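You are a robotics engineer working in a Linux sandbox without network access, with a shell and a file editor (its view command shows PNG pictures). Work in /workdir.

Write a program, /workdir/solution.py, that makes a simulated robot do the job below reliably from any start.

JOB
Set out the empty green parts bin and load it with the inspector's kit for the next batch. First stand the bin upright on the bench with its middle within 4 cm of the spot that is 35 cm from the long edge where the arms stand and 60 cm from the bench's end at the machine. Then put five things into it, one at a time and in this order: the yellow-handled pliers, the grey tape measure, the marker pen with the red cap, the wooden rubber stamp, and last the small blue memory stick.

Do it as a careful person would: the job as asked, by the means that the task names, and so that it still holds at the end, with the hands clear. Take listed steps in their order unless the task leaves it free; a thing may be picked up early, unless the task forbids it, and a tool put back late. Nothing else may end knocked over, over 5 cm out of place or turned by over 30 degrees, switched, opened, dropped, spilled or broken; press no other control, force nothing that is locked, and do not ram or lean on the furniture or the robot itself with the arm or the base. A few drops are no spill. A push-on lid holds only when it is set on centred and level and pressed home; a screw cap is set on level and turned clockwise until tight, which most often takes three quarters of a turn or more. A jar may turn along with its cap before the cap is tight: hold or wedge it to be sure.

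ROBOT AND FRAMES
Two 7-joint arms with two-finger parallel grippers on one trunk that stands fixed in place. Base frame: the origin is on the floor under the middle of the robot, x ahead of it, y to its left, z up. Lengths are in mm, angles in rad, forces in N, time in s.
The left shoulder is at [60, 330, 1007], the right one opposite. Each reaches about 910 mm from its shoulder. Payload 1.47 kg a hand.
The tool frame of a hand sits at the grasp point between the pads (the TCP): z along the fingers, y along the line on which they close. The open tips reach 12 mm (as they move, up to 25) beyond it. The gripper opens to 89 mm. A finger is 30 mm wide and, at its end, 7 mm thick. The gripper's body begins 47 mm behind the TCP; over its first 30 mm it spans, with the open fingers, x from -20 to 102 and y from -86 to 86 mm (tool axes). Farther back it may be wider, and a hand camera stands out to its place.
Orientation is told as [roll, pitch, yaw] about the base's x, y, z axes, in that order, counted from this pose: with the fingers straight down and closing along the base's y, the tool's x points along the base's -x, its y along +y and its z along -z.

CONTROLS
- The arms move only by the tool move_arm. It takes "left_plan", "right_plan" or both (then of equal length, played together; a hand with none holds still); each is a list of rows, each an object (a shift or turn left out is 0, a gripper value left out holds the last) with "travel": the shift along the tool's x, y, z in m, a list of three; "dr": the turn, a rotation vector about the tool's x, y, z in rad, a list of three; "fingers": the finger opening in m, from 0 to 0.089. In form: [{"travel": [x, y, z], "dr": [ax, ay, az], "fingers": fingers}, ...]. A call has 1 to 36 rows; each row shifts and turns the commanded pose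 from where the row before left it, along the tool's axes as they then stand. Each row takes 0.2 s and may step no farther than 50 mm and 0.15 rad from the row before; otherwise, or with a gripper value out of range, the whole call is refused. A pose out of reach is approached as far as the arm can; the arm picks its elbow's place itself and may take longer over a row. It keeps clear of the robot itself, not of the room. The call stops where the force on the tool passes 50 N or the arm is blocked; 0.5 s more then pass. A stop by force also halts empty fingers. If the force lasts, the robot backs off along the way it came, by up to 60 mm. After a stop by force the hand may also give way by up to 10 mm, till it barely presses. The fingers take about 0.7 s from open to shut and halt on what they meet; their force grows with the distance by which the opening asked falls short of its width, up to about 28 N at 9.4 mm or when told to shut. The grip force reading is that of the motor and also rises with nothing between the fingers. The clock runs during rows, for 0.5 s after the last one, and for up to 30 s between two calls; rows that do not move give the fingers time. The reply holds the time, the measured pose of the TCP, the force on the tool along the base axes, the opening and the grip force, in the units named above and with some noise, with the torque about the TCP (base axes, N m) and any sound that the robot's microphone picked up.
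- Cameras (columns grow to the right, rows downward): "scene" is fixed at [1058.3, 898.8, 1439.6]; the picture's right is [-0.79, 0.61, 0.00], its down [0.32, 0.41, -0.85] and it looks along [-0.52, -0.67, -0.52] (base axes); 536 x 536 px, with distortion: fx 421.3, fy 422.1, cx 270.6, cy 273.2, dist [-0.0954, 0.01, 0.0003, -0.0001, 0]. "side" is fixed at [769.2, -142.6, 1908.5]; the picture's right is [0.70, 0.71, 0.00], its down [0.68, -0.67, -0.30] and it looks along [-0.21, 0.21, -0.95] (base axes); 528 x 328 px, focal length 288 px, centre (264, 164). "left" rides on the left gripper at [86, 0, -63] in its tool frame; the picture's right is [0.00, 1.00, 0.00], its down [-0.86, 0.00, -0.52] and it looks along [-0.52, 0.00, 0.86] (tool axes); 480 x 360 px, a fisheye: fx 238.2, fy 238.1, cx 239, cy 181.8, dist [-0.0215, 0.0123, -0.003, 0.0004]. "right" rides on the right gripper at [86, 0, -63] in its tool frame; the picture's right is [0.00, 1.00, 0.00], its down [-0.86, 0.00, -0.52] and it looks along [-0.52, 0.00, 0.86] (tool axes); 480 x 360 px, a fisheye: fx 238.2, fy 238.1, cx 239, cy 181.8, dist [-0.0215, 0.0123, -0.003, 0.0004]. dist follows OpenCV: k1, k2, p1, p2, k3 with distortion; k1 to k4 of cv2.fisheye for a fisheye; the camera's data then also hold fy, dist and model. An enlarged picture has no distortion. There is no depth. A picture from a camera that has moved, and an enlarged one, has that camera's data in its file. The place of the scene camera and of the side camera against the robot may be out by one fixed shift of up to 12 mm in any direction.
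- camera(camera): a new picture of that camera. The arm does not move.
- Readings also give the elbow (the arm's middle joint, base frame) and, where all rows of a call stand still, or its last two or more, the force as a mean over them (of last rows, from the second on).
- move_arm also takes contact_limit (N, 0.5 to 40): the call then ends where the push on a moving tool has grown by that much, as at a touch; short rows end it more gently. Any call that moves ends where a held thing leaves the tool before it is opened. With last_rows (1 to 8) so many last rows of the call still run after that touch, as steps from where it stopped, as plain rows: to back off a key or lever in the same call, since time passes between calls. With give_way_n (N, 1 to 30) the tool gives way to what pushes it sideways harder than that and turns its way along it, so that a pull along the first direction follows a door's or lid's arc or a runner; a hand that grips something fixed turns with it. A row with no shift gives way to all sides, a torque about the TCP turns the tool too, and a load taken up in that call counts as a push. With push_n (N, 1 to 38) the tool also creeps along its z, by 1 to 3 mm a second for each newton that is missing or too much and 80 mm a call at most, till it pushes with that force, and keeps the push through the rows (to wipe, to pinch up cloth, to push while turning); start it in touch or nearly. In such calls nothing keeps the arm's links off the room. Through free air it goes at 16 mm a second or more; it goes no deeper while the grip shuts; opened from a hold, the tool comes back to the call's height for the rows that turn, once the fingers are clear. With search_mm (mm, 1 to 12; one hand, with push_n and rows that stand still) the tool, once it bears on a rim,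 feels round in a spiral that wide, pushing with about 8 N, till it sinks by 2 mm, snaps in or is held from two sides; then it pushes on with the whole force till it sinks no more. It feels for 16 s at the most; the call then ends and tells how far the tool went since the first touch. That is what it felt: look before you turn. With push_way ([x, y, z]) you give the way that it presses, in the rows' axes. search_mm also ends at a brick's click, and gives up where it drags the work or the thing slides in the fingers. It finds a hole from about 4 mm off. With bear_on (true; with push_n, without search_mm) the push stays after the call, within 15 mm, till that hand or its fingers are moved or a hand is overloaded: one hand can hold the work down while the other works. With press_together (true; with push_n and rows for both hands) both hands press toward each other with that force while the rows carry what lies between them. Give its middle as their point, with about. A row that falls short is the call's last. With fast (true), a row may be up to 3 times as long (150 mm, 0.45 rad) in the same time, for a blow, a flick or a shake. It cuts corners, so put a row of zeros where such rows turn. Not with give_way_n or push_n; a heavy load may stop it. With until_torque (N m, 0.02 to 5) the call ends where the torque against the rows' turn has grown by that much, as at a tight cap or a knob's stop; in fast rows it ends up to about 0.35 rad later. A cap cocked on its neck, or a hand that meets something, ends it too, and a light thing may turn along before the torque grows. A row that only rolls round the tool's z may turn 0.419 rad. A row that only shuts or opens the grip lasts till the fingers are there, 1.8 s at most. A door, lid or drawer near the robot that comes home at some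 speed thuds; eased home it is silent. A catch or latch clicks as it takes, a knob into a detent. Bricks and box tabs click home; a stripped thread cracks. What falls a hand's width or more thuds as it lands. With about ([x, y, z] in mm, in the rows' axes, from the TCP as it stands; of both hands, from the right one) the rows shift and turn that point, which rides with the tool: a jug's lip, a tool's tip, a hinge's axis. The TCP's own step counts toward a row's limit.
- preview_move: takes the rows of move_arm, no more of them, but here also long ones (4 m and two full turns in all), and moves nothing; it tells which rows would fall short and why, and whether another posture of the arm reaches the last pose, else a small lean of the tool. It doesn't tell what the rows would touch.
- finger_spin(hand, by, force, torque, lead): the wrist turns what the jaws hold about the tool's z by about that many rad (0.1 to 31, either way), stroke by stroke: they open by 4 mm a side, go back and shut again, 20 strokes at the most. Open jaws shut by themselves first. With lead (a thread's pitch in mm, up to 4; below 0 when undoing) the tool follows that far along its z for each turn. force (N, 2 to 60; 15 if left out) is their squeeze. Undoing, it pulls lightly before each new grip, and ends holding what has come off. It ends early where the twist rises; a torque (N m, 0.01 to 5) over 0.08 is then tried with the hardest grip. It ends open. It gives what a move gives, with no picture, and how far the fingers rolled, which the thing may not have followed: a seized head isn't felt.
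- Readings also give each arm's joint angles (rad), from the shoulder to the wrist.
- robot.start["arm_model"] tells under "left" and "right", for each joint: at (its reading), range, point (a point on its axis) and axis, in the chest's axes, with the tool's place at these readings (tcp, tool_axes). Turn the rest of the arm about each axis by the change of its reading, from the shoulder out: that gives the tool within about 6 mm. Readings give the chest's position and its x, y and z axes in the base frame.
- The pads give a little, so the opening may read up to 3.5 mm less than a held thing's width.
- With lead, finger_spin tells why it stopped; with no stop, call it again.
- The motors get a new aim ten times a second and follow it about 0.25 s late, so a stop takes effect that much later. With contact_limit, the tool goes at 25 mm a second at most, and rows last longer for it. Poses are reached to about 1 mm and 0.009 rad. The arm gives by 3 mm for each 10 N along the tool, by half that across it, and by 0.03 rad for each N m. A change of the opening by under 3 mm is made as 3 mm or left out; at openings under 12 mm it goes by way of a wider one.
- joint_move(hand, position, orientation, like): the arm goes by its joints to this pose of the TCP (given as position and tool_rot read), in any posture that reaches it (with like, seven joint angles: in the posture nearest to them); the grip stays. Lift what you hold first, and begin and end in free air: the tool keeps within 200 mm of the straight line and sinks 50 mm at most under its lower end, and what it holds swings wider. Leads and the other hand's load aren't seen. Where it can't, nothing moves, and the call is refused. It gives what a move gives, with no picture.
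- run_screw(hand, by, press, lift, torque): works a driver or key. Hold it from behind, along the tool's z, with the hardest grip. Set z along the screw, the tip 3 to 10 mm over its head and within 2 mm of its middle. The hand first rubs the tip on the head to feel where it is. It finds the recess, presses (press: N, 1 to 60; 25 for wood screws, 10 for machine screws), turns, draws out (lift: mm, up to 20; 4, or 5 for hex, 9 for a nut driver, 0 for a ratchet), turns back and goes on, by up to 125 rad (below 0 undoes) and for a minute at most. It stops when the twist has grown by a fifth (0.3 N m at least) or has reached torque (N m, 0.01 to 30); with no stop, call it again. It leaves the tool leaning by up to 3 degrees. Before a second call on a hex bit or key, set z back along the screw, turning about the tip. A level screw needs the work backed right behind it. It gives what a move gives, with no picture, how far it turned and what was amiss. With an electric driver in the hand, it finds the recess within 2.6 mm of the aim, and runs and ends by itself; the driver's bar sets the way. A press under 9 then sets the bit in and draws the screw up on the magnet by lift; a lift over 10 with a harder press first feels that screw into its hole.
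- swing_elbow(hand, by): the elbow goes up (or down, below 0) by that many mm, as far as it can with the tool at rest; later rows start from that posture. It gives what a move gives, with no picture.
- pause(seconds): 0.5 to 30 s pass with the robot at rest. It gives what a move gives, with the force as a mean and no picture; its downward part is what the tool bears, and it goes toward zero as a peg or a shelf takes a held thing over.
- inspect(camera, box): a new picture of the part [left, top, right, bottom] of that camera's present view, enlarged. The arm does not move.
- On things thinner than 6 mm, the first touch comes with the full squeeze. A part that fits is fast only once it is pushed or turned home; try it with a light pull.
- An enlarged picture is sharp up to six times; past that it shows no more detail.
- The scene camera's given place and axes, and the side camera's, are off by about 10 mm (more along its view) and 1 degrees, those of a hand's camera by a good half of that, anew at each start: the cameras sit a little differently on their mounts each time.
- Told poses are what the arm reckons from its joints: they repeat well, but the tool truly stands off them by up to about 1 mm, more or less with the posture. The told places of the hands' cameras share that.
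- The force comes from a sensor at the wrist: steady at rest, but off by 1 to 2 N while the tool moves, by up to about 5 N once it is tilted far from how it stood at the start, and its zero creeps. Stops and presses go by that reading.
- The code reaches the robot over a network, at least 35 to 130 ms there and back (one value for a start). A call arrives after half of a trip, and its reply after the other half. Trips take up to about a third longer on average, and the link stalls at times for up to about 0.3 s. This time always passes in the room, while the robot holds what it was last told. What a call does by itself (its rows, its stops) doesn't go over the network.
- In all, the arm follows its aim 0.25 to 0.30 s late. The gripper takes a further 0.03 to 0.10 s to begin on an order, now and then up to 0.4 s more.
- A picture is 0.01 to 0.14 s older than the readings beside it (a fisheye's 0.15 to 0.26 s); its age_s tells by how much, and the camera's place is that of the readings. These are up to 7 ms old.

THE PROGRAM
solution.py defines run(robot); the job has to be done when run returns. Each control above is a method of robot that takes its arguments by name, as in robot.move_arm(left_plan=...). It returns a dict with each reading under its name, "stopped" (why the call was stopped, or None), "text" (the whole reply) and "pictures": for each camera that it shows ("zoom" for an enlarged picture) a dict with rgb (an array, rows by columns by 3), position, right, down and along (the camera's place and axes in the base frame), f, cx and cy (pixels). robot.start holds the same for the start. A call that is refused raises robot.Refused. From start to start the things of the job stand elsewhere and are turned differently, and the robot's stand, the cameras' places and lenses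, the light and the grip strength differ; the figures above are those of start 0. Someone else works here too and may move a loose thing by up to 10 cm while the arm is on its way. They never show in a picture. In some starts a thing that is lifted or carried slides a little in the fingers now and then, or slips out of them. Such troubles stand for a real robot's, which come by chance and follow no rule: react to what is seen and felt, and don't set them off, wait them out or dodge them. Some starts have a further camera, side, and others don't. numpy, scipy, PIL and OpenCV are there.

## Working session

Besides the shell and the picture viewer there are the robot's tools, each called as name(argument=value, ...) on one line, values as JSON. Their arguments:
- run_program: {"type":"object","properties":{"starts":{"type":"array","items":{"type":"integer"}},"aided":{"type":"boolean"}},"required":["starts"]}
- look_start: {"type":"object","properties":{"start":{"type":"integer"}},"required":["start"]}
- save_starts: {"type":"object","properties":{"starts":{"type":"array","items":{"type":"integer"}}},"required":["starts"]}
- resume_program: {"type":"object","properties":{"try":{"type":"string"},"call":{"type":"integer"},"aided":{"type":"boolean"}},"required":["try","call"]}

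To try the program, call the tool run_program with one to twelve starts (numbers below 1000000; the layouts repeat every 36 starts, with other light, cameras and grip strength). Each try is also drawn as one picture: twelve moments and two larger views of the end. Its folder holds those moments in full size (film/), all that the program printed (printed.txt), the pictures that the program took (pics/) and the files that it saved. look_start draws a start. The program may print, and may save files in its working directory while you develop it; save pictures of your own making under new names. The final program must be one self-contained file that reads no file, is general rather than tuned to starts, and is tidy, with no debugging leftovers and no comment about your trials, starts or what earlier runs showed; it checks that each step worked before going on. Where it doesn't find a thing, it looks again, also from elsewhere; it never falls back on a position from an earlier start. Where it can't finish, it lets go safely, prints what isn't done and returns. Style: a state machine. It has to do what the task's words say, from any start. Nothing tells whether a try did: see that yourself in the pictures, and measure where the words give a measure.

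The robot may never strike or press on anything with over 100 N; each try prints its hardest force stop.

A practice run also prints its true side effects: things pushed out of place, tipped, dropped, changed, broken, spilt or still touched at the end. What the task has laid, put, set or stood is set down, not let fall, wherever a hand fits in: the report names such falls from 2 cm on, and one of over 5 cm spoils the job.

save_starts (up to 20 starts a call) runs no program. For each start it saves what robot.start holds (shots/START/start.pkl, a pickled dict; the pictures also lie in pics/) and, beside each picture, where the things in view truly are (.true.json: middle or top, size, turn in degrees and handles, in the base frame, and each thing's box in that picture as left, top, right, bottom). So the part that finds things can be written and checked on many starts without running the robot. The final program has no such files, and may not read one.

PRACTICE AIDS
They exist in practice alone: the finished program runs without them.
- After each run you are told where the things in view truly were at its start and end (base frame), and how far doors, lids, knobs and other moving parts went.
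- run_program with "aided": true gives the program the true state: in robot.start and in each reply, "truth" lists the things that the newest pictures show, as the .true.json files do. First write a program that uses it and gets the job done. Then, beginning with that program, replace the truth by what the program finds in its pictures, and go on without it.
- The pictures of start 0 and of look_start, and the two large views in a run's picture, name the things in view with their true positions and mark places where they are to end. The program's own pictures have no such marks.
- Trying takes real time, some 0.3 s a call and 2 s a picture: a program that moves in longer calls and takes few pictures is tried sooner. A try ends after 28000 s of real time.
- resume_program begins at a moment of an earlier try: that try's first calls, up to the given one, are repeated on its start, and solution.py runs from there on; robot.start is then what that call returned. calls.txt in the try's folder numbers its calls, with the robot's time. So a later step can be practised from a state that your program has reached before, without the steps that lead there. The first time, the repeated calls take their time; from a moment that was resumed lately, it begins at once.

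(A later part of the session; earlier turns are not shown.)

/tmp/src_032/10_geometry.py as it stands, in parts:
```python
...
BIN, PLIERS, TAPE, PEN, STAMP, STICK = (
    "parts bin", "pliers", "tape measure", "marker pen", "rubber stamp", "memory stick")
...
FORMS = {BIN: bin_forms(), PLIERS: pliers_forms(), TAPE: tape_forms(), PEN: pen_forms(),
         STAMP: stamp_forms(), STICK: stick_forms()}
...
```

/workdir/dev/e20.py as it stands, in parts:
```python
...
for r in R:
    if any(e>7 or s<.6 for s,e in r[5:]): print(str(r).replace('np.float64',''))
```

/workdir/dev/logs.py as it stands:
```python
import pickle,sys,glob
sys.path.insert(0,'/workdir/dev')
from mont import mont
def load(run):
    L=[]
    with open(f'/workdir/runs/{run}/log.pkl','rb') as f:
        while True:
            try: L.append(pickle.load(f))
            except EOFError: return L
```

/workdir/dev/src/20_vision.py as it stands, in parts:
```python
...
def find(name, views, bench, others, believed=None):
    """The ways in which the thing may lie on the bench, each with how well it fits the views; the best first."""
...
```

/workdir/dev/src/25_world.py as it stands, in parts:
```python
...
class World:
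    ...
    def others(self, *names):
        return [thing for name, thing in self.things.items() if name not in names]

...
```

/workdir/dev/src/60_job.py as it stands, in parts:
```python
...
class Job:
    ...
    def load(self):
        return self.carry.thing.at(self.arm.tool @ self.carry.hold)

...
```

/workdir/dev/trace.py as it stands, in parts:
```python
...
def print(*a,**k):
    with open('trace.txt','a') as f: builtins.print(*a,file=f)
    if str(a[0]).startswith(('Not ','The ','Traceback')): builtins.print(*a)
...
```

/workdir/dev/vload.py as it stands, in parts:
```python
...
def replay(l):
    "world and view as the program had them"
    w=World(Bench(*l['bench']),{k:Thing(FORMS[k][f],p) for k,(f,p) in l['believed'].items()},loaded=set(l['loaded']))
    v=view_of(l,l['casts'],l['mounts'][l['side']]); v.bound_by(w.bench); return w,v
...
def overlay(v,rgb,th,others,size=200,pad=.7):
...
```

```bash
cd /workdir; sed -n 1500,1936p solution.py
```

```text
            path = lifted(side, path, arm.points, np.zeros((0, 3)), world.obstacles(), world.bench.top)
            if world.obstacles().clearance(place(end, arm.points)) > 5:
                path = [*path, within_reach(side, end)]
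        return arm.arrive(path)

    def bring(self, carry, stops):
        """Take a load through the stops, or over them where that is clearer. Tells whether it got there."""
        arm, world = self[carry.side], self.world
        path = np.vstack([across(carry.side, start, end) for start, end in zip([arm.tool, *stops], stops)])
        load = place(carry.hold, carry.thing.form.points)
        obstacles = world.obstacles(without=world.riding_with(carry.thing.name))
        return arm.arrive(lifted(carry.side, path, arm.points, load, obstacles, world.bench.top), LOADED_STEP)

    def park(self, side):
        if not close(self[side].tool, PARKED[side], 30, 0.3):
            self.travel(side, PARKED[side])


# ---------------------------------------------------------------- looking

# Stations from which the bench is seen; the first four make the survey.
LOOKOUTS = ((560, 0.0, 1060, -1.72, 0.1), (640, 0.15, 1060, 0, 0.5), (720, 0.3, 1000, 0, 0.8),
            (560, 0.33, 1060, 1.72, 0.1), (620, 0.55, 1040, 0, 0.4), (680, -0.05, 1000, 0, 0.55))
OVERHEAD = 330.0  # the camera's height over the bench for a look at one thing
SEEN, GLIMPSED = 0.6, 0.4  # the least agreement for a clear sight of a thing, and for a poor one
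CLOSE_BY = 450.0
MOST_FALSE_ALARMS = 2


def overhead(side, target, top):
    """The tool pose from which the hand's camera looks down on a place."""
    radius, bearing = distance_from(side, target), heading(target - SHOULDER[side])
    rotation = turn(Z, bearing) @ FINGERS_DOWN @ turn(Y, np.interp(radius, (450, 720), (0, CAMERA_LEAN)))
    camera = SHOULDER[side] * (1, 1, 0) + max(radius, 640) * level(bearing) + (top + OVERHEAD) * Z
    return within_reach(side, pose(rotation, camera - rotation @ CAMERA_PLACE))


def best_of(results):
    return max(results, key=lambda result: result[0], default=(0.0, None))[1]


class Eyes:
    """Keeps the world up to date by the hands' cameras."""

    def __init__(self, world, arms):
        self.world, self.arms = world, arms
        self.casts, self.mounts = {}, {side: np.zeros(6) for side in SHOULDER}
        self.false_alarms = Counter()
        self.obscure = set()  # things of which no clear sight is to be had where they lie
        self.last_views = {}  # in which each thing was last recognised

    def views_of(self, shots):
        return [View(side, *shot, self.casts[side], self.mounts[side]) for side in shots for shot in shots[side]]

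    def view(self, side):
        view, = self.views_of({side: [self.arms[side].picture()]})
        view.bound_by(self.world.bench)
        return view

    def survey(self, lookouts):
        """Measure the bench, the cameras' true places and what stands on the bench. Tells whether the bench showed."""
        shots = {side: [] for side in self.arms}
        for side, arm in self.arms.items():
            for lookout in lookouts:
                self.arms.go(side, station(side, *lookout))
                shots[side].append(arm.picture())
            self.casts[side] = colour_cast([shot[0] for shot in shots[side]])
        views = self.views_of(shots)
        bench = bench_at(views, bench_height(views) - 8)  # most of the detail is a little above the top
        for _ in range(2):
            if bench:
                self.mounts, rise = calibrate(views, self.glimpse_all(views, bench, 0.25))
                views = self.views_of(shots)
                bench = bench_at(views, bench.top + rise)
        if not bench:
            return False
        things = self.glimpse_all(views, bench, GLIMPSED)
        self.world.bench, self.world.clutter = bench, clutter(views, bench, things)
        for thing in things:
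            self.world.update(thing)
        self.world.doubted = set(FORMS) - set(self.world.things)
        return True

    @staticmethod
    def glimpse_all(views, bench, least):
        for view in views:
            view.bound_by(bench)
        things = []
        for name in FORMS:
            thing = best_of(result for result in find(name, views, bench, things) if result[0] > least)
            things += [thing] if thing else []
        return things

    def recognise(self, name, view):
        """Note where a thing is, if the view shows it well enough. Returns it, or None."""
        world, believed = self.world, self.world.things.get(name)

        def seen(score, thing):
            stowed = world.over_bin(thing.centre) and name not in world.fallen
            excused = stowed or (name in self.obscure and doubt(thing) < 0.15)
            least = GLIMPSED if excused and name != BIN else SEEN
            return score > least and np.linalg.norm(thing.centre - view.eye) < CLOSE_BY

        def doubt(thing):
            return np.linalg.norm(thing.centre - believed.centre) / 1500 if believed else 0

        results = find(name, [view], world.bench, world.others(name), believed)
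        thing = best_of((score - doubt(thing), thing) for score, thing in results if seen(score, thing))
        if not thing:
            return None
        undisturbed = name in self.last_views and name not in world.doubted and doubt(thing) < 0.01
        if undisturbed and thing.form is not believed.form:  # from some sides, two forms look alike
            both_views = [self.last_views[name], view]
            thing = best_of(fitted(each, both_views, world.others(name)) for each in (thing, believed))
        self.last_views[name] = view
        world.update(thing)
        world.doubted.discard(name)
        return thing

    def has_moved(self, thing, view, others):
        """Whether the view shows that a thing is no longer where it was."""
        share = Sighting(thing, view, view.hiding(thing, others)).overlap()[1]
        if share < (0.4 if thing.name == BIN else 0.75) or np.linalg.norm(thing.centre - view.eye) > CLOSE_BY:
            return False
        score, seen = fitted(thing, [view], others)
        return score < 0.3 or not seen.matches(thing, 14, 0.4)

    def look(self, side, name):
        """Look for a thing from where the hand is, and doubt the others that aren't in their places."""
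        view, world = self.view(side), self.world
        thing = self.recognise(name, view)
        if thing and world.in_bin(name):
            self.recognise(BIN, view)
        for other in world.others(name):
            watched = self.false_alarms[other.name] < MOST_FALSE_ALARMS
            if watched and self.has_moved(other, view, world.others(other.name)):
                world.doubted.add(other.name)
        return thing

    def bin_has_moved(self, side, load):
        """Look past the load at the bin."""
        others = self.world.others(BIN, load.name) + [load]
        return (self.false_alarms[BIN] < MOST_FALSE_ALARMS
                and self.has_moved(self.world.things[BIN], self.view(side), others))

    def look_down(self, side, name, target):
        self.arms.go(side, overhead(side, target, self.world.bench.top))
        self.arms[side].open_to(FULL_OPEN)
        return self.look(side, name)

    def search(self, side, name):
        """Go through the lookouts, and look down on each place where a thing may be. Returns it, or None."""
        world, checked = self.world, []
        for lookout in reversed(LOOKOUTS):
            self.arms.go(side, station(side, *lookout))
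            for score, glimpse in find(name, [self.view(side)], world.bench, world.others(name)):
                if score > GLIMPSED and all(np.linalg.norm(glimpse.centre - other) > 80 for other in checked):
                    checked.append(glimpse.centre)
                    thing = self.look_down(side, name, glimpse.centre)
                    if thing:
                        return thing
        return None

    def locate(self, name, first_side):
        """Look down on the place where a thing should be, then search, then make do with a poor sight of it."""
        believed, sides = self.world.things.get(name), sorted(SHOULDER, key=lambda side: side != first_side)
        if believed:
            sides.sort(key=lambda side: max(distance_from(side, believed.centre), 900))

        def look_there():
            return believed and any(self.look_down(side, name, believed.centre) for side in sides)

        self.obscure.discard(name)
        if not look_there() and not any(self.search(side, name) for side in sides):
            self.obscure.add(name)
            look_there()
        return None if name in self.world.doubted else self.world.things[name]


# ---------------------------------------------------------------- the state machine

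MOST_PLANS = 20  # for each thing
MOST_DIVERSIONS = 4  # for each carry
WIDTH_LEEWAY = (-5.0, 10.0)  # of the opening, while a thing is held
SHUT = 1.0  # the most that empty fingers read
EARLY_TOUCH = 34.0  # a load that touches higher than this over its place has met something else


class State(Enum):
    SURVEY = auto()
    CHECK = auto()
    PLAN = auto()
    APPROACH = auto()
    GRASP = auto()
    CARRY = auto()
    SET_DOWN = auto()
    DIVERT = auto()
    GIVE_UP = auto()
    FINISH = auto()
    DONE = auto()


class Job:
    """Each state's method does its step and returns the next state."""

    def __init__(self, robot):
        self.robot, self.world = robot, World()
        self.arms = Arms(robot, self.world)
        self.eyes = Eyes(self.world, self.arms)
        self.carry, self.holding, self.diversions = None, False, 0
        self.plans = Counter()
        self.misfits = 0  # approaches in a row at which the thing wasn't seen as planned
        self.trouble = None

    def run(self):
        steps = {State.SURVEY: self.survey, State.CHECK: self.check, State.PLAN: self.plan,
                 State.APPROACH: self.approach, State.GRASP: self.grasp, State.CARRY: self.transport,
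                 State.SET_DOWN: self.set_down, State.DIVERT: self.divert, State.GIVE_UP: self.give_up,
                 State.FINISH: self.finish}
        state = State.SURVEY
        while state is not State.DONE:
            try:
                state = steps[state]()
            except (self.robot.Refused, ValueError, IndexError, cv2.error) as error:
                state = State.DONE if state is State.FINISH else self.fail(f"the {state.name} step failed ({error})")

    # ---- helpers

    @property
    def arm(self):
        return self.arms[self.carry.side]

    @property
    def load(self):
        return self.carry.thing.at(self.arm.tool @ self.carry.hold)

    def fail(self, trouble):
        if self.trouble:
            return State.FINISH
        self.trouble = trouble
        return State.GIVE_UP

    def bin_placed(self):
        world = self.world
        if not world.loader or BIN in world.fallen:
            return False
        off_spot = np.linalg.norm((world.things[BIN].centre - world.bench.spot)[:2])
        leeway = (25, 0.3) if world.loaded else (10, 0.15)
        return off_spot < SPOT_TOLERANCE - 7 and world.things[BIN].matches(world.bin_target(), *leeway)

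    def undone(self):
        set_down = self.world.loaded - self.world.fallen
        return [BIN] * (not self.bin_placed()) + [name for name in KIT if name not in set_down]

    def held_as_planned(self):
        low, high = WIDTH_LEEWAY
        width = self.carry.grip.width
        return max(width + low, SHUT) < self.arm.width < width + high

    def still_held(self):
        """A load that has only slid in the fingers keeps them from shutting."""
        if not self.held_as_planned():
            self.arm.open_to(0)
        return self.arm.width > SHUT

    def withdraw(self):
        """Rise from a thing with a light hand; then it has to be looked at."""
        self.holding = False
        self.world.doubted.add(self.carry.thing.name)
        if self.arm.rise(HOVER, contact_limit=2 * TOUCH):
            self.arm.open_to(self.arm.width + RELEASE_GAP)
            self.arm.rise(HOVER, contact_limit=6 * TOUCH)
        return State.CHECK

    def note_load_below(self):
        """Suppose that the load comes to rest straight under its place in the hand."""
        load, form = self.load, self.carry.end_form
        support = self.world.bench.support(load.name, load.centre, self.world.others(load.name))
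        self.world.update(Thing(form, form.resting(*load.centre[:2], Thing(form, load.pose).yaw, support)))

    def let_go(self):
        self.note_load_below()
        self.world.fallen.discard(self.carry.thing.name)
        self.arm.open_to(self.arm.width + RELEASE_GAP + 2)
        return self.withdraw()

    def lost(self):
        name = self.carry.thing.name
        print(f"The {name} slipped out of the fingers.")
        self.note_load_below()
        self.world.loaded.discard(name)
        self.world.fallen.add(name)
        return self.withdraw()

    # ---- states

    def survey(self):
        for side, arm in self.arms.items():
            arm.take_easy_posture(PARKED[side])
        if self.eyes.survey(LOOKOUTS[:4]) or self.eyes.survey(LOOKOUTS):
            return State.CHECK
        return self.fail("the bench's edges can't be seen")

    def check(self):
        """Find each thing whose place is in doubt."""
        world = self.world
        for name in [name for name in FORMS if name in world.doubted]:
            believed = world.things.get(name)
            thing = self.eyes.locate(name, self.carry.side if self.carry else "right")
            if not thing and not world.in_bin(name):
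                return self.fail(f"the {name} can't be found")
            if not thing:
                print(f"The {name} was left in the bin, but is hidden there.")
                world.doubted.discard(name)
            handled = self.carry and self.carry.thing.name == name
            if not thing or (believed and not handled and thing.matches(believed, 10, 0.3)):
                self.eyes.false_alarms[name] += 1
        return State.PLAN

    def plan(self):
        world = self.world
        if not world.loader:
            world.choose_loader()
        undone = self.undone()
        name = undone[0] if undone else None
        self.plans[name] += 1
        if self.plans[name] > MOST_PLANS:
            return self.fail(f"the {name or 'last check'} took too many tries")
        if world.doubted:
            return State.CHECK
        if not undone:
            return State.FINISH
        carry = choose_carry(world, name)
        if world.in_bin(name) and (not carry or self.plans[name] > MOST_PLANS / 2):
            print(f"The {name} fell into the bin, and the hand can't take it up there to set it down properly.")
            world.fallen.discard(name)
            return State.PLAN
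        if not carry:
            return self.fail(f"there is no clear way to carry the {name}")
        self.carry, self.diversions = carry, 0
        return State.APPROACH

    def approach(self):
        """Hover over the thing and look whether the plan still fits it."""
        carry, name = self.carry, self.carry.thing.name
        arrived = self.arms.go(carry.side, raised(carry.pick, HOVER))
        self.arm.open_to(FULL_OPEN)
        seen = arrived and self.eyes.look(carry.side, name)
        self.misfits = 0 if seen and seen.matches(carry.thing, 10, 0.12) else self.misfits + 1
        if not arrived or self.misfits > 1:  # the hand has to come in another way
            self.world.shunned.append(carry.pick)
        if not seen or self.misfits > 1:
            self.world.doubted.add(name)
        if self.world.doubted or self.misfits:
            return State.PLAN
        self.carry = replace(carry, thing=seen)
        return State.GRASP

    def grasp(self):
        arm, carry = self.arm, self.carry
        pick, flat = carry.pick, carry.grip.low < 4
        arm.open_to(approach_opening(carry.grip))
        arm.arrive([within_reach(arm.side, raised(pick, max(arm.tool[2, 3] - pick[2, 3], 0)))])
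        # Flat things are taken just over the top, which the tips feel for first.
        tips_high = place(pick, arm.points)[:, 2].min() - self.world.bench.top if flat else 0.0
        touched = arm.lower(raised(pick, -tips_high), 7.0 * flat, TOUCH)
        if arm.tool[2, 3] > pick[2, 3] - tips_high + 5:
            self.world.shunned.append(pick)
            return self.withdraw()
        arm.move([raised(arm.tool, max(tips_high, 1.0)) if touched else pick])
        arm.open_to(0)
        if carry.thing.form.ajar or not self.held_as_planned():
            arm.open_to(approach_opening(carry.grip))
            return self.withdraw()
        self.holding = True
        return State.CARRY

    def transport(self):
        """Carry the load to over its place; before it goes into the bin, look whether that is still there."""
        carry = self.carry
        stopped = self.arm.rise(20)
        for stops in way_in(self.world, carry, self.arm.tool) if carry.into_bin else [[carry.put]]:
            arrived = not stopped and self.arms.bring(carry, stops)
            if not self.still_held():
                return self.lost()
            if not arrived:
                return State.DIVERT
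            if carry.into_bin and self.eyes.bin_has_moved(carry.side, self.load):
                self.world.doubted.add(BIN)
                return State.DIVERT
        return State.SET_DOWN

    def set_down(self):
        arm, carry = self.arm, self.carry
        arm.lower(carry.put, 24 if carry.into_bin else 10, WEIGHT[carry.thing.name] + 2)
        if not self.still_held():
            return self.lost()
        if arm.tool[2, 3] - carry.put[2, 3] > EARLY_TOUCH:
            return State.DIVERT
        arm.move([raised(arm.tool, -0.7)])
        return self.let_go()

    def divert(self):
        """The load can't be set down as planned: try another seat in the bin, or else put it back."""
        carry, world = self.carry, self.world
        self.diversions += 1
        if self.diversions > MOST_DIVERSIONS:
            return self.fail(f"the {carry.thing.name} can't be set down anywhere")
        if not world.doubted:
            world.shunned.append(carry.put)
        self.carry = replace(carry, end=gripped(carry.thing.pose, carry.grip), final=False)
        if carry.into_bin and not world.doubted and self.diversions < MOST_DIVERSIONS - 1:
            self.carry = cheapest([Planner(world, carry.thing.name).to_seat(carry.grip, carry.hold)]) or self.carry
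        return State.CARRY

    def give_up(self):
        """Lower what is held till it bears on something, and let go of it."""
        if self.holding:
            height = self.load.points[:, 2].min() - self.world.bench.top
            self.arm.lower(raised(self.arm.tool, -height), 5, WEIGHT[self.carry.thing.name] + 2)
            self.arm.open_to(self.arm.width + RELEASE_GAP + 2)
            self.withdraw()
        return State.FINISH

    def finish(self):
        if self.trouble:
            steps = ["standing the bin on its spot" if name == BIN else f"loading the {name}" for name in self.undone()]
            print(f"Not finished, since {self.trouble}. Not done: {', '.join(steps) or 'the last check'}.")
        else:
            print("The bin stands on its spot, with the kit in it.")
        for side in self.arms:
            self.arms.park(side)
        return State.DONE


def run(robot):
    Job(robot).run()
```

```bash
cd /workdir; ls runs | tail -14; d=$(ls -d runs/034*606*); echo $d; ls $d; grep -n "" $d/trace.txt | sed 's/np.float64//g; s/array//g' | cut -c1-220 | tail -60
```

```text
032_start543
033_start542
034_start311
034_start333
034_start542
034_start600
034_start601
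034_start602
034_start603
034_start604
034_start605
034_start606
034_start607
034_start608
runs/034_start606
calls.txt
film
film.png
joints.txt
log.pkl
pics
printed.txt
solution.py
trace.txt
1:   posture left [-0.492, 0.195, -0.175, 1.274, 0.033, 1.674, 2.482] -> [-0.138, 0.255, 0.047, 1.192, -0.012, 1.696, 0.01] [ 588.  383. 1150.]
2:   posture right [1.131, -0.524, -0.438, 2.014, -0.215, 1.609, -2.405] -> [-0.098, 0.248, -0.002, 1.201, -0.002, 1.689, 0.0] [ 587. -383. 1150.]
3:[55s #28] survey->CHECK top 719.1 spot [840.2   1.2 719.1] yaw -0.0022 clutter 11 doubted set()
4:   bin f0 [763. 143. 782.] -175 err(0.0,-0.4,-0) tilt0
5:   pliers f0 [548. -96. 727.] 51 err(-0.8,-1.3,1) tilt1
6:   measure f0 [ 808. -309.  753.] -114 err(-0.4,-0.7,2) tilt1
7:   pen f0 [ 622. -353.  728.] 180 err(-1.1,-1.8,-0) tilt0
8:   stamp f0 [535.  54. 758.] -33 err(-0.3,0.5,-3) tilt0
9:   stick f0 [ 668. -195.  724.] 130 err(-0.6,-0.0,1) tilt0
10:   mounts {'left': ([ 4.5,  2.3,  4.5, -2. , -3.3, -6.7]), 'right': ([-1.8,  1.2, -7.2, -3.1, -4.1,  6.5])} cpu57
11:[55s #28] plan->APPROACH bin f0 left w3.0 final=False cost 0.4 from [763. 143. 782.] to [765. 143. 782.] cpu6
12:   see8 bin f0 0.98 (rival 0.44) [763. 141. 782.] moved 1.9 0.01  err(0.3,-2.4,0) tilt0
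13:[111s #40] grasp->CARRY width 3.2 off [-0.2  0.2 -0.6] cpu0
14:   let go at [-0.1 -0.4  0.1] w 2.9
15:   see9 bin f0 0.98 (rival 0.78) [765. 140. 782.] moved 2.4 0.00  err(-1.0,-3.0,-0) tilt0
16:[136s #52] plan->APPROACH bin f0 left w3.0 final=True cost 0.3 from [765. 140. 782.] to [815. -10. 782.] cpu0
17:   see10 bin f0 0.97 (rival 0.78) [767. 142. 782.] moved 2.6 0.00  err(0.5,-0.9,-0) tilt0
18:[154s #62] grasp->CARRY width 3.2 off [ 0.3 -0.   0.9] cpu0
19:   let go at [ 1.4 -1.4  0.7] w 2.9
20:   see11 bin f0 0.99 (rival 0.74) [815. -13. 782.] moved 2.3 0.01  err(-1.7,-1.3,0) tilt0
21:[175s #73] plan->APPROACH pliers f0 right w50 final=True cost 6.5 from [548. -96. 727.] to [832.  -4. 743.] cpu0
22:   see12 pliers f0 0.91 (rival 0.61) [548. -96. 727.] moved 0.6 0.01  err(-1.3,-1.1,0) tilt1
23:[201s #85] grasp->CARRY width 50.4 off [ 0.4 -0.5  0.2] cpu0
24:   let go at [ 0.4  0.5 -1. ] w 50.0
25:   see15 pliers f0 0.93 (rival 0.61) [834.   1. 730.] moved 4.6 0.01 in err(0.7,-1.0,-0) tilt1
26:   see15 bin f0 0.99 (rival 0.81) [815. -15. 782.] moved 1.2 0.00  err(-1.9,-2.6,0) tilt0
27:[234s #101] plan->APPROACH measure f0 right w32 final=True cost 0.8 from [ 808. -309.  753.] to [760. -58. 756.] cpu0
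28:   see16 measure f0 1.00 (rival 0.35) [ 810. -308.  753.] moved 2.2 0.02  err(1.6,0.2,1) tilt1
29:[254s #112] grasp->CARRY width 32.0 off [0.2 0.1 0.2] cpu0
30:   let go at [0.5 0.7 1.3] w 32.0
31:   see19 measure f0 0.87 (rival 0.66) [761. -58. 756.] moved 1.1 0.00 in err(-0.2,-1.3,-0) tilt1
32:   see19 bin f0 1.00 (rival 0.00) [815. -15. 782.] moved 0.3 0.00  err(-2.0,-2.9,-0) tilt0
33:[285s #128] plan->APPROACH pen f0 right w17 final=False cost 2.0 from [ 622. -353.  728.] to [ 624. -354.  728.] cpu1
34:   see20 pen f0 0.85 (rival 0.63) [ 622. -354.  728.] moved 0.9 0.01  err(-0.9,-2.6,-0) tilt0
35:[303s #138] grasp->CARRY width 16.9 off [ 0.1 -0.7  0.4] cpu0
36:   let go at [-0.4 -0.1  0.5] w 16.9
37:   see21 pen f0 0.88 (rival 0.64) [ 625. -355.  728.] moved 0.8 0.01  err(-1.4,-1.9,-0) tilt0
38:[322s #149] plan->APPROACH pen f0 right w17 final=True cost 2.0 from [ 625. -355.  728.] to [829.   4. 747.] cpu0
39:   see22 pen f0 0.88 (rival 0.77) [ 624. -356.  728.] moved 1.2 0.00  err(-2.3,-2.8,-0) tilt0
40:[338s #159] grasp->CARRY width 20.2 off [ 0.3 -0.5  0.2] cpu0
41:   let go at [-0.7 -0.6 29.8] w 20.2
42:   see25 pen f0 0.78 (rival 0.71) [803.  29. 745.] moved 35.5 0.43 in err(-0.5,-1.2,-2) tilt99
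43:   see25 bin f0 0.98 (rival 0.79) [815. -14. 782.] moved 0.8 0.00  err(-1.6,-2.3,0) tilt0
44:[369s #176] plan->APPROACH stamp f0 right w32 final=True cost 8.0 from [535.  54. 758.] to [796. -29. 765.] cpu1
45:   see26 stamp f0 0.99 (rival 0.00) [536.  53. 758.] moved 1.7 0.04  err(0.8,-0.9,-0) tilt0
46:[387s #187] grasp->CARRY width 31.3 off [-0.9 -0.4  0.7] cpu0
47:   let go at [ 0.5 -0.2  1.2] w 31.3
48:   see29 stamp f0 0.87 (rival 0.47) [797. -30. 761.] moved 0.8 0.14 in err(0.7,-0.5,3) tilt0
49:   see29 bin f0 1.00 (rival 0.00) [815. -15. 782.] moved 0.6 0.00  err(-2.1,-2.6,0) tilt0
50:[414s #203] plan->APPROACH stick f0 right w18 final=True cost 5.7 from [ 668. -195.  724.] to [835.   4. 751.] cpu0
51:   see30 stick f0 0.96 (rival 0.00) [ 667. -196.  724.] moved 1.6 0.03  err(-1.6,-1.2,-1) tilt0
52:[432s #213] grasp->CARRY width 18.0 off [ 0.5  0.  -0.8] cpu0
53:   let go at [ 0.5 -0.4 -5.1] w 18.0
54:   see33 stick f0 0.87 (rival 0.00) [836.   2. 741.] moved 2.5 0.05 in err(0.1,-1.2,-2) tilt3
55:   see33 bin f0 0.98 (rival 0.80) [815. -14. 782.] moved 0.4 0.00  err(-1.8,-2.3,-0) tilt0
56:[464s #231] plan->FINISH  cpu0
57:The bin stands on its spot, with the kit in it.
58:[469s #232] finish->DONE bin [815.2 -14.3 781.6] spot [840.2   1.2 719.1] loaded 5 cpu0
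```

```bash
cd /workdir; d=$(ls -d runs/034*608*); grep -n "" $d/trace.txt | sed 's/np.float64//g; s/array//g' | cut -c1-200 | head -150; cat dev/vload.py; cat dev/trace.py
```

```text
1:   posture left [-0.51, 0.129, -0.222, 1.689, 0.03, 1.325, 2.403] -> [-0.187, 0.25, 0.112, 1.201, -0.03, 1.691, 0.017] [ 587.  383. 1150.]
2:   posture right [1.019, -0.407, -0.353, 2.037, -0.138, 1.491, -2.438] -> [-0.11, 0.25, 0.014, 1.199, -0.005, 1.691, 0.005] [ 588. -383. 1150.]
3:[56s #30] survey->CHECK top 720.1 spot [840.5  -1.1 720.1] yaw -0.0033 clutter 12 doubted set()
4:   bin f0 [807. 303. 783.] -96 err(0.5,-0.1,0) tilt0
5:   pliers f0 [564. -74. 728.] 48 err(-0.5,-2.1,-0) tilt1
6:   measure f0 [ 876. -239.  754.] 95 err(2.5,-1.6,9) tilt1 BAD
7:   pen f0 [ 627. -335.  729.] -146 err(-0.4,-2.2,-0) tilt0
8:   stamp f0 [531.  68. 759.] 94 err(0.0,-0.1,-1) tilt0
9:   stick f0 [ 677. -196.  725.] -13 err(-1.0,-0.7,1) tilt0
10:   mounts {'left': ([ 0.2,  0.8, -1.1,  6.5, -3.8,  4.1]), 'right': ([ 0.7,  1.8,  1.6, -6.5,  1.7,  1.7])} cpu56
11:[56s #30] plan->APPROACH bin f0 left w3.0 final=False cost 0.6 from [807. 303. 783.] to [755. 294. 783.] cpu2
12:   see8 bin f0 0.95 (rival 0.43) [804. 303. 783.] moved 2.1 0.00  err(-1.6,-0.0,0) tilt0
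13:[110s #42] grasp->CARRY width 3.1 off [-0.2 -0.2 -0.1] cpu0
14:   let go at [ 0.6 -0.5  5.1] w 2.8
15:   see9 bin f0 0.99 (rival 0.77) [754. 293. 783.] moved 2.5 0.00  err(-1.8,-2.3,-0) tilt0
16:[131s #54] plan->APPROACH bin f0 left w3.0 final=True cost 0.3 from [754. 293. 783.] to [816. -12. 783.] cpu1
17:   see10 bin f0 0.97 (rival 0.46) [756. 293. 783.] moved 1.5 0.00  err(-0.5,-1.5,0) tilt0
18:[148s #65] grasp->CARRY width 3.1 off [-0.1  0.   0.2] cpu0
19:   let go at [ 1.  -0.1  0.2] w 2.8
20:   see11 bin f0 1.01 (rival 0.76) [816. -15. 783.] moved 2.9 0.01  err(-1.2,-2.0,-0) tilt0
21:[168s #77] plan->APPROACH pliers f0 left w50 final=False cost 3.0 from [564. -74. 728.] to [ 578. -104.  728.] cpu3
22:   see12 pliers f0 0.89 (rival 0.60) [565. -75. 728.] moved 1.7 0.00  err(1.0,-2.9,-0) tilt1
23:[191s #89] grasp->CARRY width 53.2 off [-0.  -0.3  0.1] cpu0
24:   let go at [-0.1 -0.2  0.3] w 53.2
25:   see13 pliers f0 0.90 (rival 0.62) [ 579. -107.  728.] moved 2.1 0.01  err(0.2,-0.7,0) tilt1
26:[214s #100] plan->APPROACH pliers f0 right w50 final=True cost 2.8 from [ 579. -107.  728.] to [832.  -5. 744.] cpu0
27:   see14 pliers f0 0.92 (rival 0.61) [ 578. -106.  728.] moved 0.3 0.00  err(0.0,-0.4,0) tilt1
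28:[238s #112] grasp->CARRY width 50.0 off [ 0.2  0.4 -0.1] cpu0
29:   stop right [585.  -95.5 814.3] stopped in row 19 (right hand): the held thing left the tool; the commanded pose is now th [-0.1, -0.3, 0.1]
30:   NOT ARRIVED [586. -95. 915.] [585. -96. 814.] [1.033, 0.476, -0.579, 2.121, 0.258, 0.304, 0.639]
31:The pliers slipped out of the fingers.
32:[249s #116] transport->CHECK width 0.0 off [-248.4  -80.8  151.6] cpu0
33:   see15 pliers NOT SEEN [((0.59), 0, ([555., -82., 728.])), ((0.59), 0, ([556., -83., 728.]))] [559.0, -73.0, 728.0]
34:   see16 pliers f0 0.61 (rival 0.50) [556. -83. 728.] moved 21.2 0.02  err(-1.4,-2.1,-1) tilt1
35:[264s #125] plan->APPROACH pliers f0 right w50 final=True cost 2.8 from [556. -83. 728.] to [832.  -5. 744.] cpu0
36:   see17 pliers NOT SEEN [((0.59), 0, ([554., -82., 728.])), ((0.59), 0, ([554., -82., 728.]))] [559.0, -73.0, 728.0]
37:[276s #131] approach->PLAN  cpu1
38:[276s #131] plan->CHECK {'pliers'} cpu0
39:   see18 pliers f0 0.65 (rival 0.49) [554. -82. 728.] moved 1.7 0.00  err(-3.0,-1.6,-1) tilt1
40:[283s #135] plan->APPROACH pliers f0 right w50 final=True cost 2.8 from [554. -82. 728.] to [832.  -5. 744.] cpu0
41:   see19 pliers NOT SEEN [((0.59), 0, ([554., -82., 728.])), ((0.59), 0, ([554., -83., 728.]))] [559.0, -73.0, 728.0]
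42:[290s #139] approach->PLAN  cpu1
43:[290s #139] plan->CHECK {'pliers'} cpu0
44:   see20 pliers f0 0.65 (rival 0.49) [555. -83. 728.] moved 0.9 0.01  err(-2.1,-1.8,-1) tilt1
45:[296s #143] plan->APPROACH pliers f0 right w50 final=False cost 3.0 from [555. -83. 728.] to [ 576. -106.  728.] cpu3
46:   see21 pliers NOT SEEN [((0.58), 0, ([553., -83., 728.])), ((0.58), 0, ([553., -83., 728.]))] [559.0, -73.0, 728.0]
47:[304s #147] approach->PLAN  cpu1
48:[304s #147] plan->CHECK {'pliers'} cpu0
49:   see22 pliers f0 0.65 (rival 0.49) [555. -83. 728.] moved 0.1 0.00  err(-2.2,-1.9,-2) tilt1
50:[309s #151] plan->APPROACH pliers f0 right w50 final=False cost 5.4 from [555. -83. 728.] to [ 553. -148.  728.] cpu3
51:   see23 pliers NOT SEEN [((0.58), 0, ([550., -82., 728.])), ((0.5), 1, ([573., -88., 728.]))] [559.0, -73.0, 728.0]
52:[319s #155] approach->PLAN  cpu1
53:[319s #155] plan->CHECK {'pliers'} cpu0
54:   see24 pliers f0 0.65 (rival 0.49) [554. -82. 728.] moved 0.4 0.01  err(-2.7,-1.7,-1) tilt1
55:[325s #159] plan->APPROACH pliers f0 left w50 final=False cost 6.0 from [554. -82. 728.] to [640. 146. 728.] cpu3
56:   see25 pliers f0 0.60 (rival 0.45) [554. -83. 728.] moved 0.7 0.00  err(-2.6,-2.4,-1) tilt1
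57:[354s #171] grasp->CARRY width 50.0 off [-0.1 -0.   0.3] cpu0
58:   let go at [0.1 0.2 6.2] w 47.2
59:   see26 pliers f0 0.91 (rival 0.62) [641. 149. 728.] moved 2.8 0.01  err(0.4,-1.0,-0) tilt1
60:[379s #183] plan->APPROACH pliers f0 right w50 final=True cost 2.8 from [641. 149. 728.] to [832.  -5. 744.] cpu0
61:   see27 pliers f0 0.92 (rival 0.60) [641. 150. 728.] moved 0.8 0.00  err(0.2,-0.2,-0) tilt1
62:[403s #194] grasp->CARRY width 50.0 off [-0.   0.4 -0.2] cpu0
63:   stop right [641.2 152.9 769.2] stopped in row 3 (right hand): the held thing left the tool; the commanded pose is now the [-0.3, -0.4, -0.7]
64:   stop right [641.1 152.9 769.2] stopped in row 1 (right hand): the held thing left the tool; the commanded pose is now the [-0.2, -0.4, -0.7]
65:The pliers slipped out of the fingers.
66:[410s #197] transport->CHECK width 0.0 off [-191.7  167.6  107.2] cpu0
67:   see28 pliers f0 0.92 (rival 0.62) [641. 152. 728.] moved 0.7 0.03  err(0.2,0.9,-0) tilt1
68:[414s #201] plan->APPROACH pliers f0 right w50 final=True cost 2.8 from [641. 152. 728.] to [832.  -5. 744.] cpu0
69:   see29 pliers f0 0.91 (rival 0.60) [641. 151. 728.] moved 1.0 0.00  err(0.1,-0.0,0) tilt1
70:[432s #211] grasp->CARRY width 50.0 off [-0.5 -0.  -0.8] cpu0
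71:   let go at [-0.4  0.  -1.1] w 48.3
72:   see32 pliers f0 0.93 (rival 0.61) [834.  -3. 731.] moved 3.4 0.02 in err(1.1,0.1,-0) tilt1
73:   see32 bin f0 0.95 (rival 0.77) [815. -15. 783.] moved 0.5 0.00  err(-1.7,-2.0,-0) tilt0
74:[467s #227] plan->APPROACH measure f0 right w71 final=False cost 4.5 from [ 876. -239.  754.] to [ 822. -252.  754.] cpu1
75:   see33 measure f0 1.00 (rival 0.68) [ 872. -237.  754.] moved 3.8 0.16  err(-1.0,-0.3,-0) tilt1
76:[475s #232] approach->PLAN  cpu0
77:[475s #232] plan->APPROACH measure f0 right w71 final=False cost 4.5 from [ 872. -237.  754.] to [ 822. -229.  754.] cpu2
78:   see34 measure f0 1.01 (rival 0.68) [ 872. -238.  754.] moved 0.7 0.01  err(-0.9,-1.0,0) tilt1
79:[491s #242] grasp->CARRY width 72.1 off [0.9 0.3 0.2] cpu0
80:   let go at [-0.  -0.4  0. ] w 72.1
81:   see35 measure f0 0.98 (rival 0.16) [ 821. -230.  754.] moved 1.1 0.00  err(0.4,-1.1,1) tilt1
82:[509s #253] plan->APPROACH measure f0 right w32 final=True cost 0.8 from [ 821. -230.  754.] to [760. -58. 757.] cpu0
83:   see36 measure f0 1.01 (rival 0.13) [ 822. -229.  754.] moved 1.0 0.01  err(0.8,-0.1,-0) tilt1
84:[525s #263] grasp->CARRY width 31.8 off [ 0.5  0.3 -0.3] cpu0
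85:   stop right [ 722.3 -219.8  845.4] stopped in row 6 (right hand): the held thing left the tool; the commanded pose is now the [0.3, -0.2, 0.0]
86:   NOT ARRIVED [624. -68. 885.] [ 722. -220.  845.] [-0.302, 0.649, 0.464, 1.745, 0.372, 0.433, -1.175]
87:The tape measure slipped out of the fingers.
88:[534s #267] transport->CHECK width 0.0 off [ -32.  -164.7  155.1] cpu0
89:   see37 measure f0 0.91 (rival 0.37) [ 772. -214.  754.] moved 45.3 0.09  err(-0.1,-1.8,-2) tilt1
90:[539s #271] plan->APPROACH measure f0 right w32 final=True cost 0.8 from [ 772. -214.  754.] to [760. -58. 757.] cpu0
91:   see38 measure f0 1.01 (rival 0.22) [ 772. -212.  754.] moved 1.4 0.03  err(0.3,-0.5,-1) tilt1
92:[554s #282] grasp->CARRY width 31.8 off [ 0.5  0.8 -0.5] cpu0
93:   let go at [ 0.  -0.1  4.7] w 31.8
94:   see41 measure f0 0.85 (rival 0.71) [761. -59. 757.] moved 1.3 0.00 in err(0.8,-1.1,1) tilt1
95:   see41 bin f0 0.97 (rival 0.41) [815. -15. 783.] moved 0.1 0.00  err(-1.8,-2.1,-0) tilt0
96:[586s #299] plan->APPROACH pen f0 right w17 final=True cost 2.5 from [ 627. -335.  729.] to [831.   3. 748.] cpu0
97:   see42 pen f0 0.86 (rival 0.71) [ 627. -334.  729.] moved 1.0 0.00  err(0.3,-1.5,0) tilt0
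98:[605s #310] grasp->CARRY width 19.9 off [-0.1  0.4 -0.6] cpu0
99:   stop right [ 604.3 -349.8  771.2] stopped in row 3 (right hand): the held thing left the tool; the commanded pose is now the [0.3, -0.5, 0.0]
100:The marker pen slipped out of the fingers.
101:[612s #313] transport->CHECK width 0.0 off [-207.5 -338.7   96.5] cpu0
102:   see43 pen f0 0.91 (rival 0.70) [ 626. -335.  729.] moved 1.1 0.01  err(0.5,-2.0,-1) tilt36
103:[616s #317] plan->APPROACH pen f0 right w17 final=True cost 2.3 from [ 626. -335.  729.] to [831.   3. 748.] cpu0
104:   see44 pen f0 0.95 (rival 0.75) [ 626. -335.  729.] moved 0.3 0.01  err(0.4,-2.3,-0) tilt36
105:[632s #327] grasp->CARRY width 17.8 off [-0.6 -0.  -0.4] cpu0
106:   let go at [ 0.5 -0.3  2.1] w 17.8
107:   see47 pen f0 0.88 (rival 0.69) [832.   3. 746.] moved 0.6 0.02 in err(0.7,-1.3,-0) tilt22
108:   see47 bin f0 0.94 (rival 0.76) [815. -15. 783.] moved 0.4 0.00  err(-1.9,-1.7,-0) tilt0
109:[659s #343] plan->APPROACH stamp f0 right w32 final=True cost 0.7 from [531.  68. 759.] to [744. -10. 763.] cpu0
110:   see48 stamp f0 1.00 (rival 0.00) [531.  67. 759.] moved 0.7 0.01  err(-0.0,-0.8,-0) tilt0
111:[676s #353] grasp->CARRY width 31.1 off [0.2 0.2 1.2] cpu0
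112:   let go at [ 0.6 -0.   2.4] w 31.1
113:   see51 stamp f0 0.83 (rival 0.47) [745. -10. 762.] moved 0.7 0.00 in err(0.8,-1.4,-0) tilt0
114:   see51 bin f0 0.97 (rival 0.00) [815. -15. 783.] moved 0.2 0.00  err(-1.8,-1.9,-0) tilt0
115:[707s #370] plan->APPROACH stick f0 right w18 final=True cost 6.6 from [ 677. -196.  725.] to [812.  -0. 759.] cpu0
116:   see52 stick f0 0.96 (rival 0.00) [ 677. -196.  725.] moved 0.3 0.02  err(-0.8,-0.5,-0) tilt0
117:[723s #381] grasp->CARRY width 17.8 off [-0.6  0.5 -0.4] cpu0
118:   let go at [ 0.2  0.6 -0.5] w 17.8
119:   see55 stick f1 0.88 (rival 0.00) [802.   5. 746.] moved 13.1 0.15 in err(0.3,-0.2,-1) tilt89
120:   see55 bin f0 0.96 (rival 0.73) [815. -15. 783.] moved 0.3 0.00  err(-2.1,-1.8,-0) tilt0
121:[753s #398] plan->FINISH  cpu0
122:The bin stands on its spot, with the kit in it.
123:[759s #400] finish->DONE bin [814.9 -14.8 782.6] spot [840.5  -1.1 720.1] loaded 5 cpu0
import sys,glob,os,time,pickle
for f in('src/10_geometry','src/20_vision','src/25_world','src/22_survey','src/30_planner','src/40_arms','src/50_eyes','truth'): exec(compile(open(f'/workdir/dev/{f}.py').read(),f,'exec'))
from logs import load,mont
np.set_printoptions(suppress=True,linewidth=170,precision=2)
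def runs_of(*pre): return [os.path.basename(os.path.dirname(p)) for p in sorted(glob.glob('/workdir/runs/0*/log.pkl')) if os.path.basename(os.path.dirname(p))[:3] in pre]
def casts(L): return {s:colour_cast([l['pic'] for l in L if l['tag']=='survey' and l['side']==s]) for s in SHOULDER}
def view_of(l,C,m=np.zeros(6)): return View(l['side'],l['pic'],l['tool'],l['width'],C[l['side']],m)
def replay(l):
    "world and view as the program had them"
    w=World(Bench(*l['bench']),{k:Thing(FORMS[k][f],p) for k,(f,p) in l['believed'].items()},loaded=set(l['loaded']))
    v=view_of(l,l['casts'],l['mounts'][l['side']]); v.bound_by(w.bench); return w,v
PAL={'red':(255,0,0),'wood':(255,140,0),'yellow':(255,255,0),'green':(0,200,0),'blue':(0,80,255),'dark':(255,0,255)}
def paint(v,rgb):
    im=(rgb*.6).astype(np.uint8)
    for c,k in PAL.items(): im[v.mask(c)]=k
    cs,_=cv2.findContours(v.blind.astype(np.uint8),cv2.RETR_LIST,cv2.CHAIN_APPROX_NONE); cv2.drawContours(im,cs,-1,(0,255,255),1)
    return im
def overlay(v,rgb,th,others,size=200,pad=.7):
    s=Sighting(th,v,v.hiding(th,others)); px=v.pixels(th.points); c=(px.min(0)+px.max(0))/2; h=np.ptp(px,axis=0).max()*pad; k=size/2/h
    M=np.array([[k,0,size/2-c[0]*k],[0,k,size/2-c[1]*k]]); im=cv2.warpAffine(rgb,M,(size,size),flags=cv2.INTER_CUBIC)
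    im=(255*(im/255.)**.7).astype(np.uint8)
    m=cv2.warpAffine(v.mask(COLOUR[th.name]).astype(np.uint8)*255,M,(size,size))>127
    cv2.drawContours(im,cv2.findContours(m.astype(np.uint8),cv2.RETR_LIST,cv2.CHAIN_APPROX_NONE)[0],-1,(0,255,255),1)
    for p in (v.pixels(place(th.pose,s.edge_points()))-c)*k+size/2: cv2.circle(im,tuple(int(round(x)) for x in p),1,(255,0,255),-1)
    return im
import builtins,pickle,time,traceback
_CLK=[0,0]; _TRUTH={}; _FRESH=[]; _JOB=[None]
def print(*a,**k):
    with open('trace.txt','a') as f: builtins.print(*a,file=f)
    if str(a[0]).startswith(('Not ','The ','Traceback')): builtins.print(*a)
def _sh(n): return n.split()[-1]
def _fi(t): return FORMS[t.name].index(t.form)
def _err(th):
    t=_TRUTH.get(th.name)
    if not t or th.name not in _FRESH: return ''
    tr=truth_thing(t); d=th.centre-tr.centre; a=wrap(th.yaw-tr.yaw)
    if th.name in(TAPE,STAMP,STICK): a=wrap(2*a)/2
    if th.name==STICK: d=min((d,d-13*level(tr.yaw)),key=np.linalg.norm)
    return f"err({d[0]:.1f},{d[1]:.1f},{np.degrees(a):.0f}) tilt{t['tilt']}"+(' BAD' if np.hypot(*d[:2])>7 or abs(a)>.15 else '')
def _trace():
    for n in ('survey','plan','approach','grasp','transport','set_down','check','divert','give_up','finish'):
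        f=getattr(Job,n)
        def g(self,f=f,n=n):
            _JOB[0]=self; t0=time.process_time(); r=f(self); c=self.carry; x=''
            if n=='survey' and self.world.bench:
                w=self.world; x=f"top {w.bench.top:.1f} spot {np.round(w.bench.spot,1)} yaw {w.bench.yaw:.4f} clutter {len(w.clutter)} doubted {w.doubted}\n"+'\n'.join(f"   {_sh(k)} f{_fi(t)} {np.round(t.centre)} {np.degrees(t.yaw):.0f} {_err(t)}" for k,t in w.things.items())
                x+='\n   mounts '+str({k:np.round(v*[1,1,1,1e3,1e3,1e3],1) for k,v in self.eyes.mounts.items()})
            if c is not None:
                a=self.arm
                if n in('plan','divert') and r in(State.APPROACH,State.CARRY): x=f"{_sh(c.thing.name)} f{_fi(c.thing)} {c.side} w{c.grip.width} final={c.final} cost {c.cost:.1f} from {np.round(c.thing.centre)} to {np.round(c.end[:3,3])}"
                if n=='grasp': x=f"width {a.width} off {np.round(a.tool[:3,3]-c.pick[:3,3],1)}"
                if n=='transport' and r is not State.SET_DOWN: x=f"width {a.width} off {np.round(a.tool[:3,3]-c.put[:3,3],1)}"
            if r is State.CHECK and n=='plan': x=str(self.world.doubted)
            if n=='finish' and self.world.bench and BIN in self.world.things: x=f"bin {np.round(self.world.things[BIN].centre,1)} spot {np.round(self.world.bench.spot,1)} loaded {len(self.world.loaded)}"
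            if x or (n,r.name) not in(('approach','GRASP'),('check','PLAN'),('transport','SET_DOWN'),('set_down','CHECK')): print(f"[{_CLK[0]:.0f}s #{_CLK[1]}] {n}->{r.name} {x} cpu{time.process_time()-t0:.0f}")
            return r
        setattr(Job,n,g)
    rd=Arm.read
    def read(self,reply):
        s=rd(self,reply); _CLK[0]=reply['clock']; self.last=reply
        with open('joints.txt','a') as f: builtins.print(_CLK[1],self.side,np.round(self.tool[:3,3]),'spin %.2f'%lean_and_spin(self.side,self.tool)[1],'lean',np.round(lean_and_spin(self.side,self.tool)[0],2),reply[self.side+'_joint angles'],file=f)
        if s and 'changed by as m' not in s: print('   stop',self.side,np.round(self.tool[:3,3],1),s[:90],reply[self.side+'_ft_force'])
        if 'ound' in reply['text']: print('   SOUND',[l for l in reply['text'].splitlines() if 'ound' in l])
        return s
    Arm.read=read
    lg=Job.let_go
    def let_go(self):
        print('   let go at',np.round(self.arm.tool[:3,3]-self.carry.put[:3,3],1),'w',self.arm.width); return lg(self)
    Job.let_go=let_go
    ar=Arm.arrive
    def arrive(self,path,*a):
        ok=ar(self,path,*a)
        if not ok: print('   NOT ARRIVED',np.round(path[-1][:3,3]),np.round(self.tool[:3,3]),self.joints)
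        return ok
    Arm.arrive=arrive
    te=Arm.take_easy_posture
    def take(self,end):
        j=self.joints; te(self,end); print('   posture',self.side,j,'->',self.joints,np.round(self.tool[:3,3]))
    Arm.take_easy_posture=take
    pc=Arm.picture
    def picture(self):
        pic,tool,width=pc(self); j=_JOB[0]; w=j.world; st=[f.name for f in traceback.extract_stack()]
        tag=next((t for t in('survey','bin_has_moved','look_down','locate','approach') if t in st),'?')
        rec=dict(tag=tag,side=self.side,pic=pic,truth=dict(_TRUTH),fresh=list(_FRESH),tool=tool,width=width,call=_CLK[1],name=j.carry.thing.name if j.carry else None,hold=j.carry.hold if j.holding else None,
                 believed={k:(_fi(t),t.pose) for k,t in w.things.items()},loaded=set(w.loaded),doubted=set(w.doubted),casts=dict(j.eyes.casts),mounts=dict(j.eyes.mounts),bench=w.bench and (w.bench.top,w.bench.corner,w.bench.yaw))
        with open('log.pkl','ab') as f: pickle.dump(rec,f)
        _N[0]+=1
        return pic,tool,width
    Arm.picture=picture
    global find
    fd=find
    def find(*a,**k):
        r=fd(*a,**k); _RES[:]=r; return r
    rc=Eyes.recognise
    def recognise(self,name,view):
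        b=self.world.things.get(name); th=rc(self,name,view); R=sorted(_RES,key=lambda r:-r[0])
        if th:
            rival=[s for s,t in R if np.linalg.norm(t.centre-th.centre)>25]; sc=next((s for s,t in R if t is th),-1)
            print(f"   see{_N[0]-1} {_sh(name)} f{_fi(th)} {sc:.2f} (rival {max(rival,default=0):.2f}) {np.round(th.centre)}"+(f" moved {np.linalg.norm(th.centre-b.centre):.1f} {abs(wrap(th.yaw-b.yaw)):.2f}" if b else ''),'in' if self.world.in_bin(name) else '',_err(th))
        else: print(f"   see{_N[0]-1} {_sh(name)} NOT SEEN",[(round(s,2),_fi(t),np.round(t.centre)) for s,t in R[:2]],_TRUTH.get(name,{}).get('centre'))
        return th
    Eyes.recognise=recognise
    hm=Eyes.has_moved
    def has_moved(self,thing,view,others):
        r=hm(self,thing,view,others)
        if r: sc,th=fitted(thing,[view],others); print(f"   see{_N[0]-1} DOUBT {_sh(thing.name)} {sc:.2f} {np.round(th.centre-thing.centre)} {wrap(th.yaw-thing.yaw):.2f}",_err(thing))
        return r
    Eyes.has_moved=has_moved
_N=[0]; _RES=[]; _trace()
class _Count:
    def __init__(s,r): s._r=r
    def __getattr__(s,k):
        v=getattr(s._r,k)
        if callable(v) and k!='Refused':
            def f(*a,**kw):
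                _CLK[1]+=1
                try: r=v(*a,**kw)
                except Exception as e: print('   REFUSED',k,e); raise
                if k=='camera' and 'truth' in r:
                    _TRUTH.update({t['name']:t for t in r['truth']}); _FRESH[:]=[t['name'] for t in r['truth']]
                return r
            return f
        return v
_run=run
def run(robot): _run(_Count(robot))
np.set_printoptions(suppress=True,linewidth=200)
```

```bash
cd /workdir/dev; cat > e21.py <<'E'
from vload import *
L=load('034_start608')
ims=[]
for i in (14,15,16,18,21):
    l=L[i]; w,v=replay(l); rgb=l['pic']['rgb']
    r=find(PLIERS,[v],w.bench,w.others(PLIERS),w.things[PLIERS])
    th=r[0][1]
    print(i,[(round(s,2),FORMS[PLIERS].index(t.form)) for s,t in r[:4]], l['truth'].get(PLIERS))
    ims.append(overlay(v,rgb,th,w.others(PLIERS),size=320))
L=load('034_start606')
for i in (23,24,25):
    l=L[i]; ims.append(cv2.resize(l['pic']['rgb'][0:360,60:420],(320,320)))
im=np.vstack([np.hstack(ims[:4]),np.hstack(ims[4:8])])
cv2.imwrite('/tmp/v.png',im[...,::-1])
E
OMP_NUM_THREADS=1 python e21.py
```

```text
14 [(np.float64(0.92), 0), (np.float64(0.92), 0), (np.float64(0.61), 0), (np.float64(0.35), 5)] {'name': 'pliers', 'centre': [571.0, -103.0, 728.0], 'size': [173.0, 40.0, 16.0], 'yaw': -112.0, 'tilt': 1, 'foot_top_z': [718.0, 737.0], 'handles': [[593.0, -69.0, 727.0]]}
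15 [(np.float64(0.59), 0), (np.float64(0.59), 0), (np.float64(0.52), 1), (np.float64(0.48), 0)] {'name': 'pliers', 'centre': [559.0, -73.0, 728.0], 'size': [173.0, 40.0, 16.0], 'yaw': 166.0, 'tilt': 1, 'foot_top_z': [718.0, 737.0], 'handles': [[596.0, -90.0, 727.0]]}
16 [(np.float64(0.61), 0), (np.float64(0.61), 0), (np.float64(0.5), 1), (np.float64(0.5), 0)] {'name': 'pliers', 'centre': [559.0, -73.0, 728.0], 'size': [173.0, 40.0, 16.0], 'yaw': 166.0, 'tilt': 1, 'foot_top_z': [718.0, 737.0], 'handles': [[596.0, -90.0, 727.0]]}
18 [(np.float64(0.65), 0), (np.float64(0.65), 0), (np.float64(0.52), 1), (np.float64(0.49), 0)] {'name': 'pliers', 'centre': [559.0, -73.0, 728.0], 'size': [173.0, 40.0, 16.0], 'yaw': 166.0, 'tilt': 1, 'foot_top_z': [718.0, 737.0], 'handles': [[596.0, -90.0, 727.0]]}
21 [(np.float64(0.58), 0), (np.float64(0.58), 0), (np.float64(0.48), 1), (np.float64(0.42), 0)] {'name': 'pliers', 'centre': [559.0, -73.0, 728.0], 'size': [173.0, 40.0, 16.0], 'yaw': 166.0, 'tilt': 1, 'foot_top_z': [718.0, 737.0], 'handles': [[596.0, -90.0, 727.0]]}
```

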